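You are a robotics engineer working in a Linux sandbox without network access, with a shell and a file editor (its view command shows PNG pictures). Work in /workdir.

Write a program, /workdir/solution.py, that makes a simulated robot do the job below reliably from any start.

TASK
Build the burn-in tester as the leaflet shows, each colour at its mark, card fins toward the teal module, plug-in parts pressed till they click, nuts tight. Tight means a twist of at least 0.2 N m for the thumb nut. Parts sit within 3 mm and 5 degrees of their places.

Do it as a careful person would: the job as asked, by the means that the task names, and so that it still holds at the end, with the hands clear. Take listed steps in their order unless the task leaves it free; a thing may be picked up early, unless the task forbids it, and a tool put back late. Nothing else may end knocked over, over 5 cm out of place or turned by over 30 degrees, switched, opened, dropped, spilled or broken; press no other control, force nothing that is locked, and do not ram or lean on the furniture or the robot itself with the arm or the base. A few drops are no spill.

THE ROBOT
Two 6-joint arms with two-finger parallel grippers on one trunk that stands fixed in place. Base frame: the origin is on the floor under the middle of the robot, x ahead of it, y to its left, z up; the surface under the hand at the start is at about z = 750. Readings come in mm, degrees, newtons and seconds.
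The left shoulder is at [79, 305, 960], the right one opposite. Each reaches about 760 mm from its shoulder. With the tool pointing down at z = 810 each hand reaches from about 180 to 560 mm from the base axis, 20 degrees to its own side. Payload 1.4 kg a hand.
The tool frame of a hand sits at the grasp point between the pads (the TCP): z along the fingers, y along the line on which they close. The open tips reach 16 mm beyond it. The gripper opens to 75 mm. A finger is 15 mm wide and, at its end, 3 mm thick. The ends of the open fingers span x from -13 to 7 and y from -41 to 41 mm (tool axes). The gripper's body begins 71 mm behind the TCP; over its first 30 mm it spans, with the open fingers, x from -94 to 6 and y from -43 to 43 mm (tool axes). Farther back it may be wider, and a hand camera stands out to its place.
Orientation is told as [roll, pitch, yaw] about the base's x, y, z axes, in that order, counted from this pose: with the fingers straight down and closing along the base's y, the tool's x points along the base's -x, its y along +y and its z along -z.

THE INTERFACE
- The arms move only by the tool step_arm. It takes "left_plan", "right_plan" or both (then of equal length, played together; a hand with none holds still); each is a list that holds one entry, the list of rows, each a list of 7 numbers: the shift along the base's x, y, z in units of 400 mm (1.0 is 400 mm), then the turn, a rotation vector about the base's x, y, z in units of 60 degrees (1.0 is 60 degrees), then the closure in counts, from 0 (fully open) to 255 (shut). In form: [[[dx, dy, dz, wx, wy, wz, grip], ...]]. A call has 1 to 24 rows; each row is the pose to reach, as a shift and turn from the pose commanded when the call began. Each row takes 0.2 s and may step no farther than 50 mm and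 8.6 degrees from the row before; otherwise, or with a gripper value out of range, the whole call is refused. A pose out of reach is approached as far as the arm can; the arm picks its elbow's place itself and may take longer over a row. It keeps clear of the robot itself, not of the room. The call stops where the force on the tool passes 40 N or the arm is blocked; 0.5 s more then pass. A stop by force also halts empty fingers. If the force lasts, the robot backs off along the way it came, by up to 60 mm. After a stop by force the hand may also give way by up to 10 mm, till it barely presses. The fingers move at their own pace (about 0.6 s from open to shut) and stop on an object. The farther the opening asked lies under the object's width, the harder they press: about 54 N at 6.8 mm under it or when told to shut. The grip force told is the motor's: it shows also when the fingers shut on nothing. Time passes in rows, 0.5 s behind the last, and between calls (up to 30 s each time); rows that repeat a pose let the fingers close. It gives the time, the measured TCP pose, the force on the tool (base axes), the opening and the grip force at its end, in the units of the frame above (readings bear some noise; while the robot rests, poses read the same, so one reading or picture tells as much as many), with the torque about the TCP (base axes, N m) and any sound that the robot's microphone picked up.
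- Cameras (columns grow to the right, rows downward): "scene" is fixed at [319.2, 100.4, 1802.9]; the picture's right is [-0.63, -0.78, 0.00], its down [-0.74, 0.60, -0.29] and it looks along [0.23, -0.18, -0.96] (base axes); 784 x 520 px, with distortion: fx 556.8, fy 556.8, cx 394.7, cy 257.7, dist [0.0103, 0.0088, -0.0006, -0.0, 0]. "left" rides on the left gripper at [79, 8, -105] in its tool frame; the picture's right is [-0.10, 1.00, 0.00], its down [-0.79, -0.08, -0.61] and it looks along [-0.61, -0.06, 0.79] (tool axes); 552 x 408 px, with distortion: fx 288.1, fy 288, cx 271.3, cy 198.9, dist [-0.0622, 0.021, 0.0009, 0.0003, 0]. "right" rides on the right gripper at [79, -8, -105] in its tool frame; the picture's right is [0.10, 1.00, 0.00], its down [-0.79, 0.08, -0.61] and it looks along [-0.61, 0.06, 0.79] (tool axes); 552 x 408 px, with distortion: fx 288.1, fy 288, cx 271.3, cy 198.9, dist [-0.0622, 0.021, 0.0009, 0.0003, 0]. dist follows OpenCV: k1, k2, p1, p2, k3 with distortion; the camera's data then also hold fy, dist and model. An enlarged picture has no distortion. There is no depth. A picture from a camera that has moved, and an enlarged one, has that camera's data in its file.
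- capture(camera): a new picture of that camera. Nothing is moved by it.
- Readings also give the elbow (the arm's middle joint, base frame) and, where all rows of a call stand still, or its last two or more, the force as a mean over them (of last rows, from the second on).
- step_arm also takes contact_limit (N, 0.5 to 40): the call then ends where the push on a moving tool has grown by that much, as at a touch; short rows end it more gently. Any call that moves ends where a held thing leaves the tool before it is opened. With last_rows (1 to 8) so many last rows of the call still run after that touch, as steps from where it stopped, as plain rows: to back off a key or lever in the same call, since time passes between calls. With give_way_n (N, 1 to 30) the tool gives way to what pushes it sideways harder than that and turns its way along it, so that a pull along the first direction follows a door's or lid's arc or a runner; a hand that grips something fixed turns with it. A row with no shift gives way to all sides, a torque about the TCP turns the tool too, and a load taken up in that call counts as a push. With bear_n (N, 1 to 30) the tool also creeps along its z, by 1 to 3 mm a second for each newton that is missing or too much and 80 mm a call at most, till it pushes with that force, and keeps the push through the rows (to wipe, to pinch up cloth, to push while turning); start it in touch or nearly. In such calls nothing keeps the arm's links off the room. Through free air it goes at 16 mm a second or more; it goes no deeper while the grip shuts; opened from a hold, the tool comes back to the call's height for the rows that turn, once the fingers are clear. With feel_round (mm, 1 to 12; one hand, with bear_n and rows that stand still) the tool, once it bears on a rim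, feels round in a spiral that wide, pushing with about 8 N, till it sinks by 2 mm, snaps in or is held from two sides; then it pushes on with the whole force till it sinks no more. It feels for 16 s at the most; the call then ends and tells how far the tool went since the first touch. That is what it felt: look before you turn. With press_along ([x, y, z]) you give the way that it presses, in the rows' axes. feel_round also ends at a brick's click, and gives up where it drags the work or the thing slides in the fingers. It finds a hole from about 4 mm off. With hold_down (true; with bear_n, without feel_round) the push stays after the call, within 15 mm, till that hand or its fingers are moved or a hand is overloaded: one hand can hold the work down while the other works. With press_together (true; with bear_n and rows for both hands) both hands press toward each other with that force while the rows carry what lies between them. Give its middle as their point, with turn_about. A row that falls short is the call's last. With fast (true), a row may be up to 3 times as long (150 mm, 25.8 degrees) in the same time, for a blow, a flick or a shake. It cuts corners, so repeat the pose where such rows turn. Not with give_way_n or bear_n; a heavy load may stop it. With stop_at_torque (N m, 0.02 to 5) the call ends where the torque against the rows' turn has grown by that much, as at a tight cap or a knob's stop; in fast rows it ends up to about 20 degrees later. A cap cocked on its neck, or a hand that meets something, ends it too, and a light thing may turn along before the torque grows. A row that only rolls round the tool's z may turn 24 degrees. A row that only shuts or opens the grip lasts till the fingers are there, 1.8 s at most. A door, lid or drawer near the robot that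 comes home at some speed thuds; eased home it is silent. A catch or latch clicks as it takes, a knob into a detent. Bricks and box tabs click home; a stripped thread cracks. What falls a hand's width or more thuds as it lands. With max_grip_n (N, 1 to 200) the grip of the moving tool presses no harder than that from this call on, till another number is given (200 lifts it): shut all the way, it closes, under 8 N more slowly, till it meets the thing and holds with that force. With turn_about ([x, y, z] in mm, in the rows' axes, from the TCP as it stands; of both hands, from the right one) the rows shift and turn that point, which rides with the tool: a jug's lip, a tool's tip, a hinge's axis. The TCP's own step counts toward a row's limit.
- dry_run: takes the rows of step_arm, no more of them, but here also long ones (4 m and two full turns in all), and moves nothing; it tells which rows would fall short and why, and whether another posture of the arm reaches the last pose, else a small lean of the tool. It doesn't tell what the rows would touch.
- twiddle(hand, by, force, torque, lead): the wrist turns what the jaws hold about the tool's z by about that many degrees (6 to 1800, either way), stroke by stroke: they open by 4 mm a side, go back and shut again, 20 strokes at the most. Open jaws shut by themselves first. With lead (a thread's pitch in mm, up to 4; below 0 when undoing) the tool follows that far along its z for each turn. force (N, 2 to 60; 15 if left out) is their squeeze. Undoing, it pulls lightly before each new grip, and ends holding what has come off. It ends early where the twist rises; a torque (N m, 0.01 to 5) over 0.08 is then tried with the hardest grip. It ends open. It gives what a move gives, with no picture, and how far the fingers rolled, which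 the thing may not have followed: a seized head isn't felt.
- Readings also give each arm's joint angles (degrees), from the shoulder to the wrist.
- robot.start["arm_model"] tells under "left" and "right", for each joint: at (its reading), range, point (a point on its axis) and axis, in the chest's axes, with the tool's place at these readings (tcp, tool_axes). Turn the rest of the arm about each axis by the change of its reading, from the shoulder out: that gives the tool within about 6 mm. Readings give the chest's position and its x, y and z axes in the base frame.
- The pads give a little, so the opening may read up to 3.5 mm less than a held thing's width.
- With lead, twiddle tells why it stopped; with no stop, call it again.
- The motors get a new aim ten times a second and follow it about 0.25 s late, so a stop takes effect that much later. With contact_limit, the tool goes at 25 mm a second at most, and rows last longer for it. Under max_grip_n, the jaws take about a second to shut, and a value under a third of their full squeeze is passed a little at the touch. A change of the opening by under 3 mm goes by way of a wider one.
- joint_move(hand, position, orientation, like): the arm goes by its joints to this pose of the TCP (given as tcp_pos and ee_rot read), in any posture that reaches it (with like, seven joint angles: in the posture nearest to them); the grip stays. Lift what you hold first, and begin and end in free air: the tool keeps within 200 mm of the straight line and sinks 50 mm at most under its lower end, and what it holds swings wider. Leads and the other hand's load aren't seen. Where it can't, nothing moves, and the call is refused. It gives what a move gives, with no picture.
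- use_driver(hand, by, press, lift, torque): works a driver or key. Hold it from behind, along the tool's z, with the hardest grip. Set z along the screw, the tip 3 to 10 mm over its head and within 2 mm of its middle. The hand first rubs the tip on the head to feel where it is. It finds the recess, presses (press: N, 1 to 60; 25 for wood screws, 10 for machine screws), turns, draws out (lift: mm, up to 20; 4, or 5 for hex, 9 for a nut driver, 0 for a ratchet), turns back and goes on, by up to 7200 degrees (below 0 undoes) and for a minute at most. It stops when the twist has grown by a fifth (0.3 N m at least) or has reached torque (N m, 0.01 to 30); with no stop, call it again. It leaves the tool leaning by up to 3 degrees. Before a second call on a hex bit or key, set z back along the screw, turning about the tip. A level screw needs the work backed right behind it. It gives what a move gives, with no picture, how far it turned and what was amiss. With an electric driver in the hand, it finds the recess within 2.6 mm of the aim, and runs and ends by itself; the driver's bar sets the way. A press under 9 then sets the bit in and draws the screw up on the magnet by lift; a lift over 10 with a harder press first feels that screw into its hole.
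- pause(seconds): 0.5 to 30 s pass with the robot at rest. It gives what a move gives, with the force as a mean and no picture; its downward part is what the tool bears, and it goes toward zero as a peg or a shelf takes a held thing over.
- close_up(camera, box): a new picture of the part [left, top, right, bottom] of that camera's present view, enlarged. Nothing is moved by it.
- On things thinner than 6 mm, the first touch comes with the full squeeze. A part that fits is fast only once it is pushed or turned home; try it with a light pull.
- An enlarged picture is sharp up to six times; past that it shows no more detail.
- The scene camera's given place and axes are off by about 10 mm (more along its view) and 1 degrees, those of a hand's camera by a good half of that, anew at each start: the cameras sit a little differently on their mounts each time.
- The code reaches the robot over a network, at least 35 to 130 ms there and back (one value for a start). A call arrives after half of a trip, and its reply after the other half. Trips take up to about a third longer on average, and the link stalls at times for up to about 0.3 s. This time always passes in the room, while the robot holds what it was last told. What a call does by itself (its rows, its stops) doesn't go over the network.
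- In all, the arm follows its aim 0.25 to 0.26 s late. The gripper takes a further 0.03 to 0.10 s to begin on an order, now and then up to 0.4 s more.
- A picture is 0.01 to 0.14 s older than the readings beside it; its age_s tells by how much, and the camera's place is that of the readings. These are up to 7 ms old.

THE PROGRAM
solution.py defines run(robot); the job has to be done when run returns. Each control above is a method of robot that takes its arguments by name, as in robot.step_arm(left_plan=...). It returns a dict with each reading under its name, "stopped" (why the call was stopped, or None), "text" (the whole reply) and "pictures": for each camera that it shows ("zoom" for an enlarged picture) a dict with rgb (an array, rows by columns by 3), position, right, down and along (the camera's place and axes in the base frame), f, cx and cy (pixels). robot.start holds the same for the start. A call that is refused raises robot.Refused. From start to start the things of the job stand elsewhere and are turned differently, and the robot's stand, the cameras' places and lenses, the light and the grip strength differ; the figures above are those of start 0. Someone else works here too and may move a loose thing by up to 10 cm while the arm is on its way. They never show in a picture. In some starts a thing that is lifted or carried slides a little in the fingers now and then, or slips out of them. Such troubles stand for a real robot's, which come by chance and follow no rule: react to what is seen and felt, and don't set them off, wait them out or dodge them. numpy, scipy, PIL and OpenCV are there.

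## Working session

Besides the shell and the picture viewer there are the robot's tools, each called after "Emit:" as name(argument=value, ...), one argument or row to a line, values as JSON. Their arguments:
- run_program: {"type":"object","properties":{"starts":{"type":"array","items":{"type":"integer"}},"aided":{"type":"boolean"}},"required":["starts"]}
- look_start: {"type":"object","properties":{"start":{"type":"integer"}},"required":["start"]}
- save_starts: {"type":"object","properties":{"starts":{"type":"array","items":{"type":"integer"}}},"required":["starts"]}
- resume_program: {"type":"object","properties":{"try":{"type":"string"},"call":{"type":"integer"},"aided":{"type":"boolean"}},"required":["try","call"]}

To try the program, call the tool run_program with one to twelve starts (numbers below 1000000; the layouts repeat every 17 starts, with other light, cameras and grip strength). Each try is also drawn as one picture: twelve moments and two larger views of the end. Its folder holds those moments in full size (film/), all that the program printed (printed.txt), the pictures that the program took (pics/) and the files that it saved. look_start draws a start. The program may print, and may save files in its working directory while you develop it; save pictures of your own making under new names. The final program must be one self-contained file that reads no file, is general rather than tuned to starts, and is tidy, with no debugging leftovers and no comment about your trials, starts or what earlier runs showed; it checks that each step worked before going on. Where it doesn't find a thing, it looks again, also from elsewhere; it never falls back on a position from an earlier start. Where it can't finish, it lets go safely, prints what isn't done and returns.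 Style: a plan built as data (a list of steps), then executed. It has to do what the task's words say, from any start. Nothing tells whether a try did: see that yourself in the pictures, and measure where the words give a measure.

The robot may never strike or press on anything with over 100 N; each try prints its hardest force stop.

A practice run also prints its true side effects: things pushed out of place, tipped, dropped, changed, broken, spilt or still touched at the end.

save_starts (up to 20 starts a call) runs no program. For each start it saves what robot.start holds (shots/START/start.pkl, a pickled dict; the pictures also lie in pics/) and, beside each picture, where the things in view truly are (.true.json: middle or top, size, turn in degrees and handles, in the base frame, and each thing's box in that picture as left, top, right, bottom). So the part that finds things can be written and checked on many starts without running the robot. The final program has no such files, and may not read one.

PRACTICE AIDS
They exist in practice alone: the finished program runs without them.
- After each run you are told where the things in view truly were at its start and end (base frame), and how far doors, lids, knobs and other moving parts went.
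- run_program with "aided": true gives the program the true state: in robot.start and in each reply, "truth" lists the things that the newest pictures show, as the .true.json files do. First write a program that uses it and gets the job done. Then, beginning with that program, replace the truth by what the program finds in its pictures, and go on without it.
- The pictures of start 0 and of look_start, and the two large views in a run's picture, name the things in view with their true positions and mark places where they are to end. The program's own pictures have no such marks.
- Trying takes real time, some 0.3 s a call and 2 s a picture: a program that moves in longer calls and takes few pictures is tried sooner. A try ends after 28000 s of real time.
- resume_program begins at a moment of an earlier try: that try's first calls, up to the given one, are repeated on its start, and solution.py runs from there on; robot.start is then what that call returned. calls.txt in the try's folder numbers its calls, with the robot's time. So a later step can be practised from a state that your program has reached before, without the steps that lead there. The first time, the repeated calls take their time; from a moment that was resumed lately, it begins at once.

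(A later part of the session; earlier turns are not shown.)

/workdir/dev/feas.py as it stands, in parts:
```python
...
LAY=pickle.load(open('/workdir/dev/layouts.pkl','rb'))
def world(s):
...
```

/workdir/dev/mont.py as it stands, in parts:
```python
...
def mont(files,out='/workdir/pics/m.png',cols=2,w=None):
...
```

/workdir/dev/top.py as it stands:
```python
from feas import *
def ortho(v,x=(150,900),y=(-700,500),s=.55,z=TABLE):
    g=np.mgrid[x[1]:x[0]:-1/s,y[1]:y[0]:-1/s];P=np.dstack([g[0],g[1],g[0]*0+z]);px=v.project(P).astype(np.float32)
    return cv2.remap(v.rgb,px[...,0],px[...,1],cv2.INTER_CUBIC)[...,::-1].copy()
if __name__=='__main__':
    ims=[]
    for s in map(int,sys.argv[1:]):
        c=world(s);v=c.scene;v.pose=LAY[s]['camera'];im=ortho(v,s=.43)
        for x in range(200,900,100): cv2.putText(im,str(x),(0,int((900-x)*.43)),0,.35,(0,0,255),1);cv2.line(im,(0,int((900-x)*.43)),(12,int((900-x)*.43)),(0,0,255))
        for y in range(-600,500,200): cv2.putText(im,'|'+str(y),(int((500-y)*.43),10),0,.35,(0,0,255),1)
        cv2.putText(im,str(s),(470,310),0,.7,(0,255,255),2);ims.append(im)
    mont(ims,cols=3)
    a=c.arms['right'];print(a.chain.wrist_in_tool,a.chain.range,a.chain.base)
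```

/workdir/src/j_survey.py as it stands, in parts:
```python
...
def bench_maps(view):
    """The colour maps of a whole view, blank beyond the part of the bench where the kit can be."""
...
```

View /workdir/start0/pics/000_scene.png

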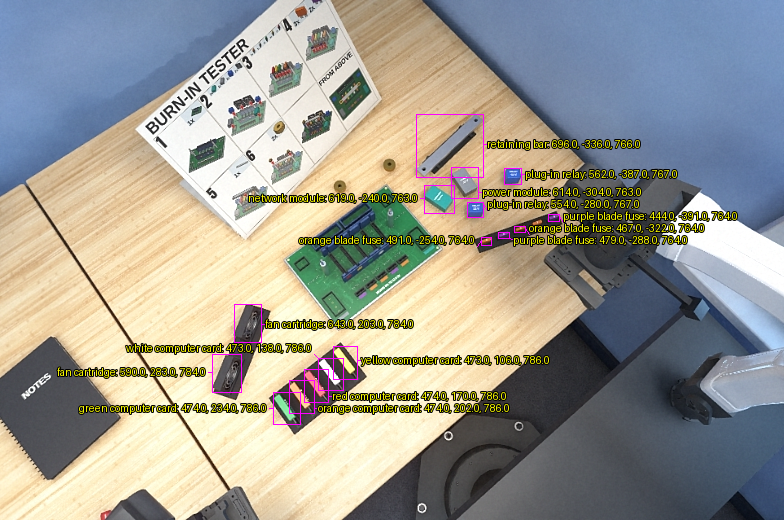

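```bash
cd /workdir/dev; cat mont.py; python top.py 0 1 3 6 10 13; python sv1.py
```

```text
import sys,cv2,numpy as np
def mont(files,out='/workdir/pics/m.png',cols=2,w=None):
    ims=[cv2.imread(f) if isinstance(f,str) else f for f in files]
    W=w or max(i.shape[1] for i in ims)
    ims=[cv2.resize(i,(W,int(i.shape[0]*W/i.shape[1])),interpolation=cv2.INTER_AREA if W<i.shape[1] else cv2.INTER_CUBIC) for i in ims]
    H=max(i.shape[0] for i in ims)
    rows=(len(ims)+cols-1)//cols
    M=np.zeros((rows*H,cols*W,3),np.uint8)
    for k,i in enumerate(ims):
        M[(k//cols)*H:(k//cols)*H+i.shape[0],(k%cols)*W:(k%cols+1)*W]=i
        if isinstance(files[k],str): cv2.putText(M,files[k].split('/')[-1][:-4],((k%cols)*W+3,(k//cols)*H+12),0,.4,(0,255,255),1)
    cv2.imwrite(out,M)
if __name__=='__main__':
    a=sys.argv[1:]
    mont(a[2:],cols=int(a[0]),w=int(a[1]) or None)
[ -44.06    0.   -166.36] [[-148.  173.]
 [ -88.  118.]
 [   2.  175.]
 [ -88.   88.]
 [   2.  178.]
 [-118.  118.]] [  60. -300.]
0 0.78/3/0    0.84/0/0    0.58/0/-5   0.66/5/-7   0.91/1/1    0.75/3/-4   0.72/0/-2   0.66/2/-1   0.63/1/1    0.90/0/0    0.85/1/0    2.5s
1 0.69/2/0    0.76/2/4    0.76/2/2    0.54/782/-74 0.58/661/-64 0.64/358/77 0.71/1/-2   0.62/3/-1   0.58/2/25   0.89/0/0    0.88/2/0    2.2s
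2 0.76/1/0    0.79/1/5    0.76/2/-1   0.43/403/-49 0.84/2/3    0.59/235/-51 0.71/1/0    0.60/3/1    0.57/1/4    0.90/2/0    0.89/1/0    3.1s
3 0.70/4/0    0.79/2/7    0.74/0/1    0.52/509/-3 0.79/5/5    0.56/378/87 0.68/1/0    0.72/2/-5   0.71/1/9    0.88/3/0    0.87/2/0    3.0s
4 0.71/2/0    0.75/0/4    0.81/0/0    0.47/329/-8 0.89/1/-1   0.61/288/77 0.75/1/-4   0.65/1/16   0.63/1/17   0.89/1/0    0.88/1/0    2.5s
5 0.74/4/0    0.79/0/-1   0.80/1/-1   0.51/739/-80 0.76/0/-6   0.59/375/83 0.71/1/4    0.60/2/-16  0.60/2/2    0.87/1/0    0.87/0/0    2.7s
6 0.49/24/0   0.79/0/-1   0.77/1/0    0.49/441/-2 0.55/666/68 0.77/1/-4   0.71/0/0    0.53/2/16   0.51/4/15   0.85/0/0    0.84/0/0    2.9s
7 0.71/4/0    0.76/0/5    0.68/1/-3   0.80/3/2    0.88/1/3    0.73/0/-5   0.72/1/-3   0.60/2/-7   0.58/0/2    0.88/0/0    0.83/1/0    2.9s
8 0.59/9/0    0.80/2/2    0.60/3/6    0.49/231/-2 0.59/550/15 0.66/418/-87 0.75/1/-4   0.71/1/-10  0.68/0/-4   0.92/0/0    0.89/1/0    2.6s
9 0.74/5/0    0.78/2/3    0.60/2/4    0.50/391/20 0.57/611/-83 0.79/2/-7   0.77/0/-5   0.70/2/7    0.69/2/-3   0.91/0/0    0.91/0/0    2.6s
10 0.72/3/0    0.85/1/-1   0.50/3/4    0.49/384/2  0.93/0/-1   0.63/546/88 0.70/0/0    0.61/1/3    0.60/2/-5   0.89/1/0    0.88/2/0    2.1s
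11 0.70/4/0    0.80/3/4    0.75/2/-1   0.79/1/3    0.86/1/-4   0.63/3/-2   0.69/1/5    0.70/0/-3   0.70/2/11   0.88/6/0    0.86/5/0    3.3s
12 0.70/3/0    0.73/2/-4   0.75/2/-2   0.50/648/6  0.90/1/-1   0.62/643/81 0.76/1/4    0.68/1/-4   0.67/1/3    0.90/1/0    0.89/0/0    1.8s
13 0.48/24/0   0.73/2/-4   0.58/0/-5   0.83/2/2    0.59/654/32 0.75/1/-2   0.73/2/10   0.63/2/5    0.58/1/-2   0.93/0/0    0.91/1/0    2.7s
14 0.60/10/0   0.79/0/1    0.57/0/-4   0.64/15/-7  0.88/1/-3   0.69/416/-10 0.70/1/3    0.63/0/10   0.59/2/9    0.93/0/0    0.88/2/0    1.8s
15 0.72/4/0    0.82/1/-4   0.51/3/5    0.45/409/-11 0.90/2/0    0.63/497/90 0.69/2/-1   0.56/0/14   0.53/0/1    0.87/0/0    0.82/1/0    2.2s
16 0.66/3/0    0.79/0/-4   0.67/1/-5   0.48/364/13 0.78/2/-5   0.64/458/33 0.71/1/0    0.59/1/-2   0.57/1/-5   0.90/0/0    0.89/1/0    1.9s
```

View /workdir/pics/m.png

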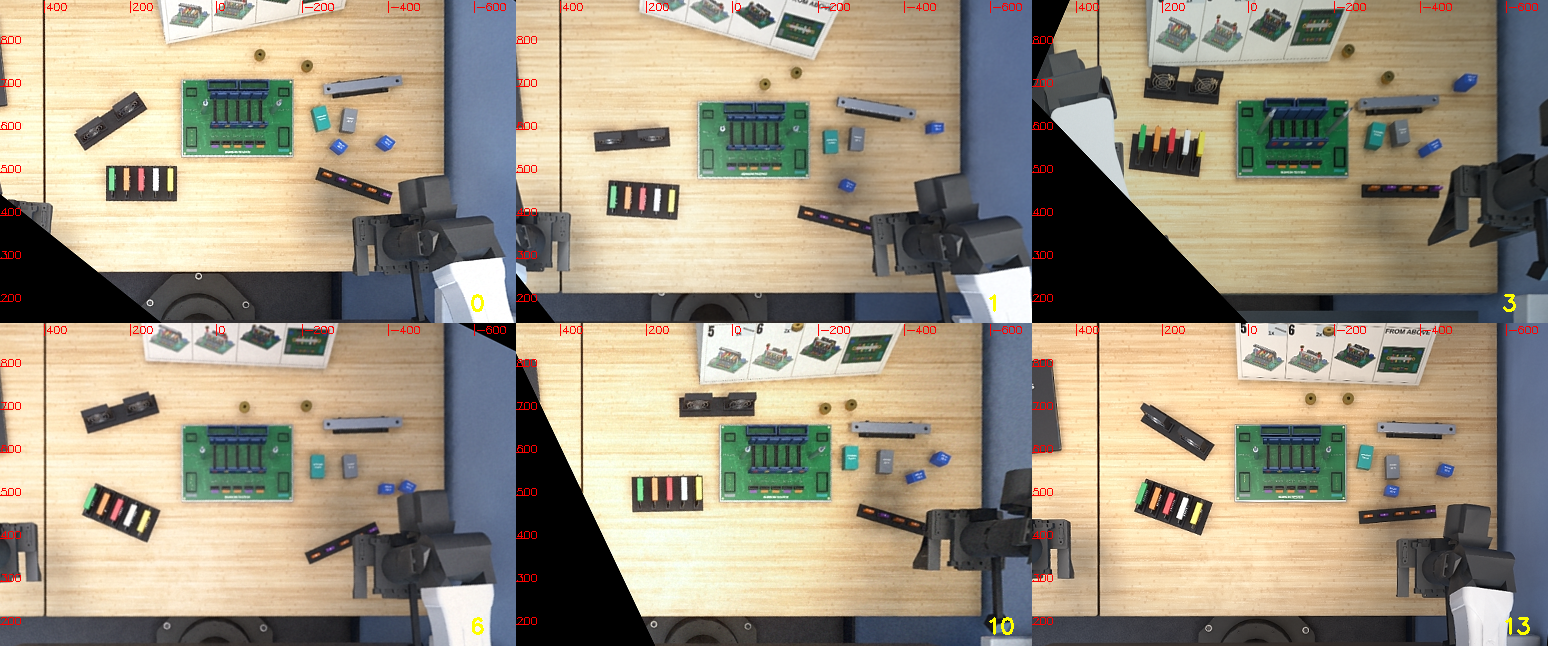

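```bash
cd /workdir/dev; cat > sv2.py <<'E'
from feas import *
ims=[]
for s in map(int,sys.argv[1:]):
    c=world(s);v=c.scene;v.pose=LAY[s]['camera'];m=bench_maps(v)
    ims+=[v.rgb[...,::-1].copy(),(255*np.dstack([m['grey'],m['wood']*.3,m['dark']])).astype(np.uint8)]
mont(ims,cols=2,out='/workdir/pics/n.png')
E
python sv2.py 1 6 8
```

```text
(no output)
```

View /workdir/pics/n.png

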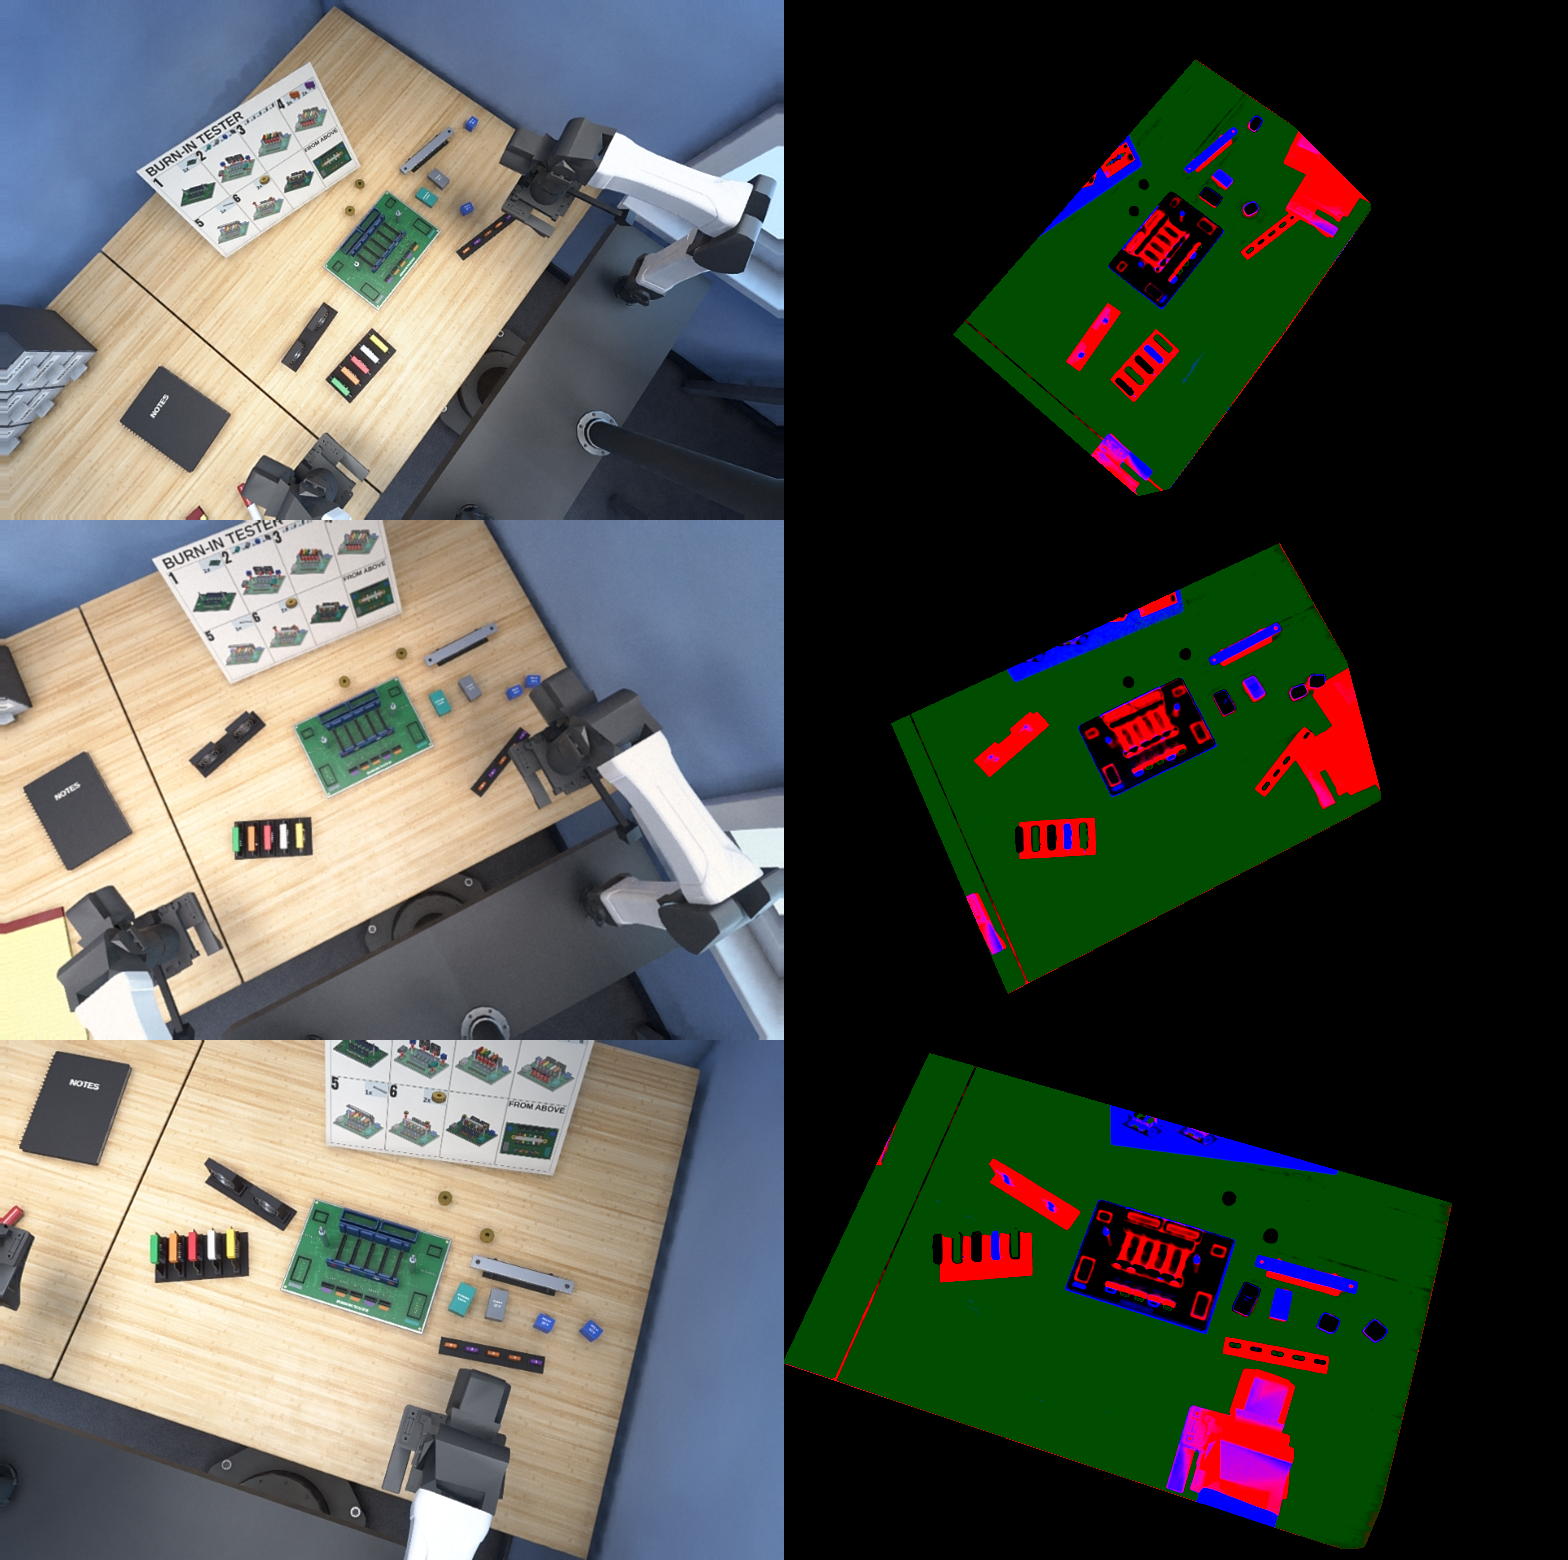

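```bash
cd /workdir; cat solution.py; cat runs/020_start0/log.txt 2>/dev/null | tail -40; tail -5 runs/020_start0/printed.txt | cut -c1-300; sed -n 1,12p dev/fitboard.py
```

```text
import sys;sys.path.insert(0,'/workdir/dev')
from x0 import *
def run(robot):
    quiet();c=restore(robot,'016_start0','bar');A=list(c.arms.values());a=c.arms['right'];seat=SEATS[16][2];bar=a.held;e=bar.entry
    a.settle(over_seat(c,a,seat,e+3),-Z*6,.7,3)
    if not lower(c,a,seat,(0,0,0)): return
    a.push(-Z*4);a.relax();let_go(a,22,12);bar.seat=seat;bar.pose=c.chassis.pose@seat
    nut=[p for p in c.parts if p.kind=='nut'][0];seat0=SEATS[18][2]
    cost,g=best_grasp(grasps_of(nut,A),[Station(nut.pose)],c.bodies(nut));log('== nut',g.arm.side,g.tilt,cost)
    pick(c,nut,g);e=nut.entry
    d=(c.chassis.pose@seat0)[:2,3]-a.chain.base;mid=np.degrees(np.arctan2(d[1],d[0]))-yaw_of(over_seat(c,a,seat0,0)@pose(turn=DOWN))
    S=lambda r: seat0@pose(turn=rot(Z*(mid+r)))
    log('room',[round(a.room(over_seat(c,a,S(r),5))) for r in range(-110,111,20)])
    seat=S(96);carry_over(c,a,seat);line_up(c,a,seat)
    a.settle(over_seat(c,a,seat,e+3),-Z*6,.5,4);log(' settled',offset_from(c,a,seat),a.chain.inverse(a.reading)[0]);checkpoint(c,'nut')
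    a.move(over_seat(c,a,seat,e-1),stride=3,free=False,force=-2*Z);log('on',offset_from(c,a,seat),a.force,say(a));keep('on',a.look(apply(a.pose,CUBE*25),4),a)
    R=np.linspace(96,-96,25)[1:];h=e-1
    a.roll([over_seat(c,a,S(r),h) for r in R],0,7,-3*Z);log('turned',offset_from(c,a,S(-96)),a.force,say(a));keep('turned',a.look(apply(a.pose,CUBE*25),4),a)
    a.relax();z0=offset_from(c,a,S(-96));a.push(Z*4);z1=offset_from(c,a,S(-96));log('pull',z0,z1,a.force,say(a));keep('pull',a.look(apply(a.pose,CUBE*25),4),a)
    checkpoint(c,'pull')
    if z1[2]-z0[2]>4: return
    a.relax();R=np.linspace(96,-96,11)
    for k in range(18):
        a.roll([over_seat(c,a,S(r),h) for r in R[::-1][1:]],35,20)
        h=max(0,h-.66);ok=a.roll([over_seat(c,a,S(r),h) for r in R[1:]],0,20,max_grip_n=10);log('stroke',k,offset_from(c,a,S(-96)),a.force,c.robot.last['right_torque'],a.gap,say(a))
        if k%4==3: keep('k%d'%k,a.look(apply(a.pose,CUBE*25),4),a)
        if not ok or a.gap<18: break
    checkpoint(c,'end')
   9  in [0.4 -0.0 7.4 -0.3 0.1 0.2] [3.9 3.8 -0.4]
  12  down [0.9 1.2 1.1 0.1 -0.2 -0.2] [3.8 1.0 2.4] 9
  21  opened [0.5 0.2 0.3 -0.1 -0.3 0.0]
  23 == nut right 0 6.00
  27 inspect thumb nut right 0.62 60 [-0.8 -4.7 0.3 0.2 -0.0 -1.1]
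  30  near [0.2 -0.6 -0.3 -0.0 -0.0 -0.1]
  31  at [-0.3 0.5 -0.1 -0.1 -0.0 0.1]
  33  gripped [-1.1 0.6 -0.3 -0.3 0.2 0.2] 23.20
  35 room [48, 111, 98, 86, 77, 73, 73, 78, 87, 99, 113, 56]
  44  in hand 0.60 39 [-1.8 0.2 -0.4 -0.0 0.3 0.0]
  44 right chassis 0.83 394 [-0.9 -0.5 -1.3 -0.1 0.2 0.2] 3.35
  49  low [1.2 0.1 22.9 0.2 -0.5 -0.0]
  51  in hand 0.55 35 [-1.8 0.1 -0.7 -0.1 0.1 0.0]
  53 right chassis 0.69 210 [-0.2 0.2 0.0 0.1 0.2 0.1] 1.33
  68  settled [-0.0 -0.2 14.6 0.0 0.1 -0.0] [32.0 30.1 91.3 56.1 88.9 -87.6]
  68 CHECKPOINT nut 547
  71 on [-0.4 0.4 10.0 0.1 -0.1 -0.0] [-1.3 -0.1 1.4] 
  94 turned [0.2 -0.5 5.5 -0.4 0.2 0.1] [4.0 1.6 0.4] 
 105 pull [-0.2 0.2 5.4 -0.3 0.3 0.2] [-0.5 1.0 6.5 -0.1 0.4 0.3] [-1.6 -1.2 -7.4] 
 107 CHECKPOINT pull 555
 123 stroke 0 [1.0 -1.6 11.0 -0.3 -0.1 -0.1] [-0.2 -0.4 -0.1] [-0.02, -0.18, 0.11] 23.80 
 133 stroke 1 [1.0 -0.9 9.7 -0.1 -0.0 0.2] [8.5 3.0 0.6] [0.03, 0.02, 0.09] 24.70 
 144 stroke 2 [1.0 -0.6 10.0 0.2 -0.0 0.1] [8.0 3.5 0.0] [-0.1, -0.07, 0.12] 25.30 
 159 stroke 3 [0.3 0.3 9.4 0.2 0.1 -0.0] [7.9 3.1 -0.2] [0.03, 0.05, 0.08] 25.10 
 177 stroke 4 [0.8 -0.1 9.0 0.1 -0.1 0.1] [6.4 3.0 0.1] [-0.03, 0.08, 0.08] 23.80 
 187 stroke 5 [0.5 -0.3 8.4 -0.2 -0.2 0.1] [8.1 2.1 0.8] [0.0, 0.13, 0.11] 23.80 
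 199 stroke 6 [1.6 -2.8 6.5 -0.3 -0.3 -0.3] [7.5 2.4 0.0] [-0.07, 0.12, 0.11] 23.60 
 210 stroke 7 [1.2 -1.4 7.7 -0.0 -0.4 -0.0] [2.8 1.5 2.2] [-0.01, -0.09, 0.08] 23.80 
 224 stroke 8 [0.5 -0.4 7.4 -0.1 -0.1 0.1] [8.1 2.0 -0.5] [-0.08, 0.11, 0.15] 23.80 
 236 stroke 9 [1.0 -2.1 5.3 -0.4 -0.3 -0.1] [-6.0 -1.7 0.5] [0.0, -0.11, 0.16] 23.60 
 246 stroke 10 [1.5 -2.0 5.7 -0.1 -0.4 0.3] [6.2 2.7 -0.4] [-0.1, 0.09, 0.19] 23.80 
 258 stroke 11 [0.9 -1.6 3.6 -0.3 0.0 -0.0] [1.8 1.4 0.7] [-0.04, -0.04, 0.02] 24.90 
 267 stroke 12 [18.6 6.5 5.1 -2.0 -4.8 95.1] [6.2 2.6 -0.2] [0.1, -0.04, 0.05] 12.00 stopped in row 8 (right hand): the held thing left the tool; the commanded pose is now the measured one
 267 CHECKPOINT end 585
from lib import *
par=dict(L=180,W=260,zb=8,pl=174,pw=254,zp=9.6,gx=82.5,gy=122.5,gr=2.5,rx=58,ry=106,rl=19,rw=25.2,rwall=2,rz=14.5,mx=-45,my=106,ml=44.5,mw=25.2,mwall=2,mz=14.5,
 fx=71,fy=36,fl=21.3,fw=67,fwall=3,fz=26,sx=12,sl=53.5,sw=7,swall=2.3,sz=17.6,pitch=26.,dotz=31,dotr=6,
 raf=-25,rat=3,raw=129,raz=42,tf=-18,tz=44,tg=3,tc=2,brb=49,ux=-58,ul=7.2,uw=23,uwall=2.6,uz=16.3,px=12,py=79,pr=6,pz=77,sr=3,stz=98,kx=-75.3,kl=6,kw=24,vx=-66.3,vl=6,vw=16)
def make(p):
    g=type('G',(),p);z=g.zp
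    S=[block('steel',0,0,g.L,g.W,(0,g.zb)),block('pcb',0,0,g.pl,g.pw,(g.zb,z))]
    top=(z,z+.05)
    for s in(-1,1):
        S+=[rod('gold',2,(t*g.gx,s*g.gy,0),g.gr,top) for t in(-1,1)]
        S+=frame('black',g.rx,s*g.ry,g.rl,g.rw,g.rwall,(z,g.rz))+frame('black',g.mx,s*g.my,g.ml,g.mw,g.mwall,(z,g.mz))+frame('navy',g.fx,s*g.fy,g.fl,g.fw,g.fwall,(z,g.fz))
        S+=[rod('post',2,(g.px,s*g.py,0),g.pr,(z,g.pz)),rod('steel',2,(g.px,s*g.py,0),g.sr,(g.pz,g.stz)),block('grey' if s>0 else 'teal',g.kx,s*g.my,g.kl,g.kw,top)]
```

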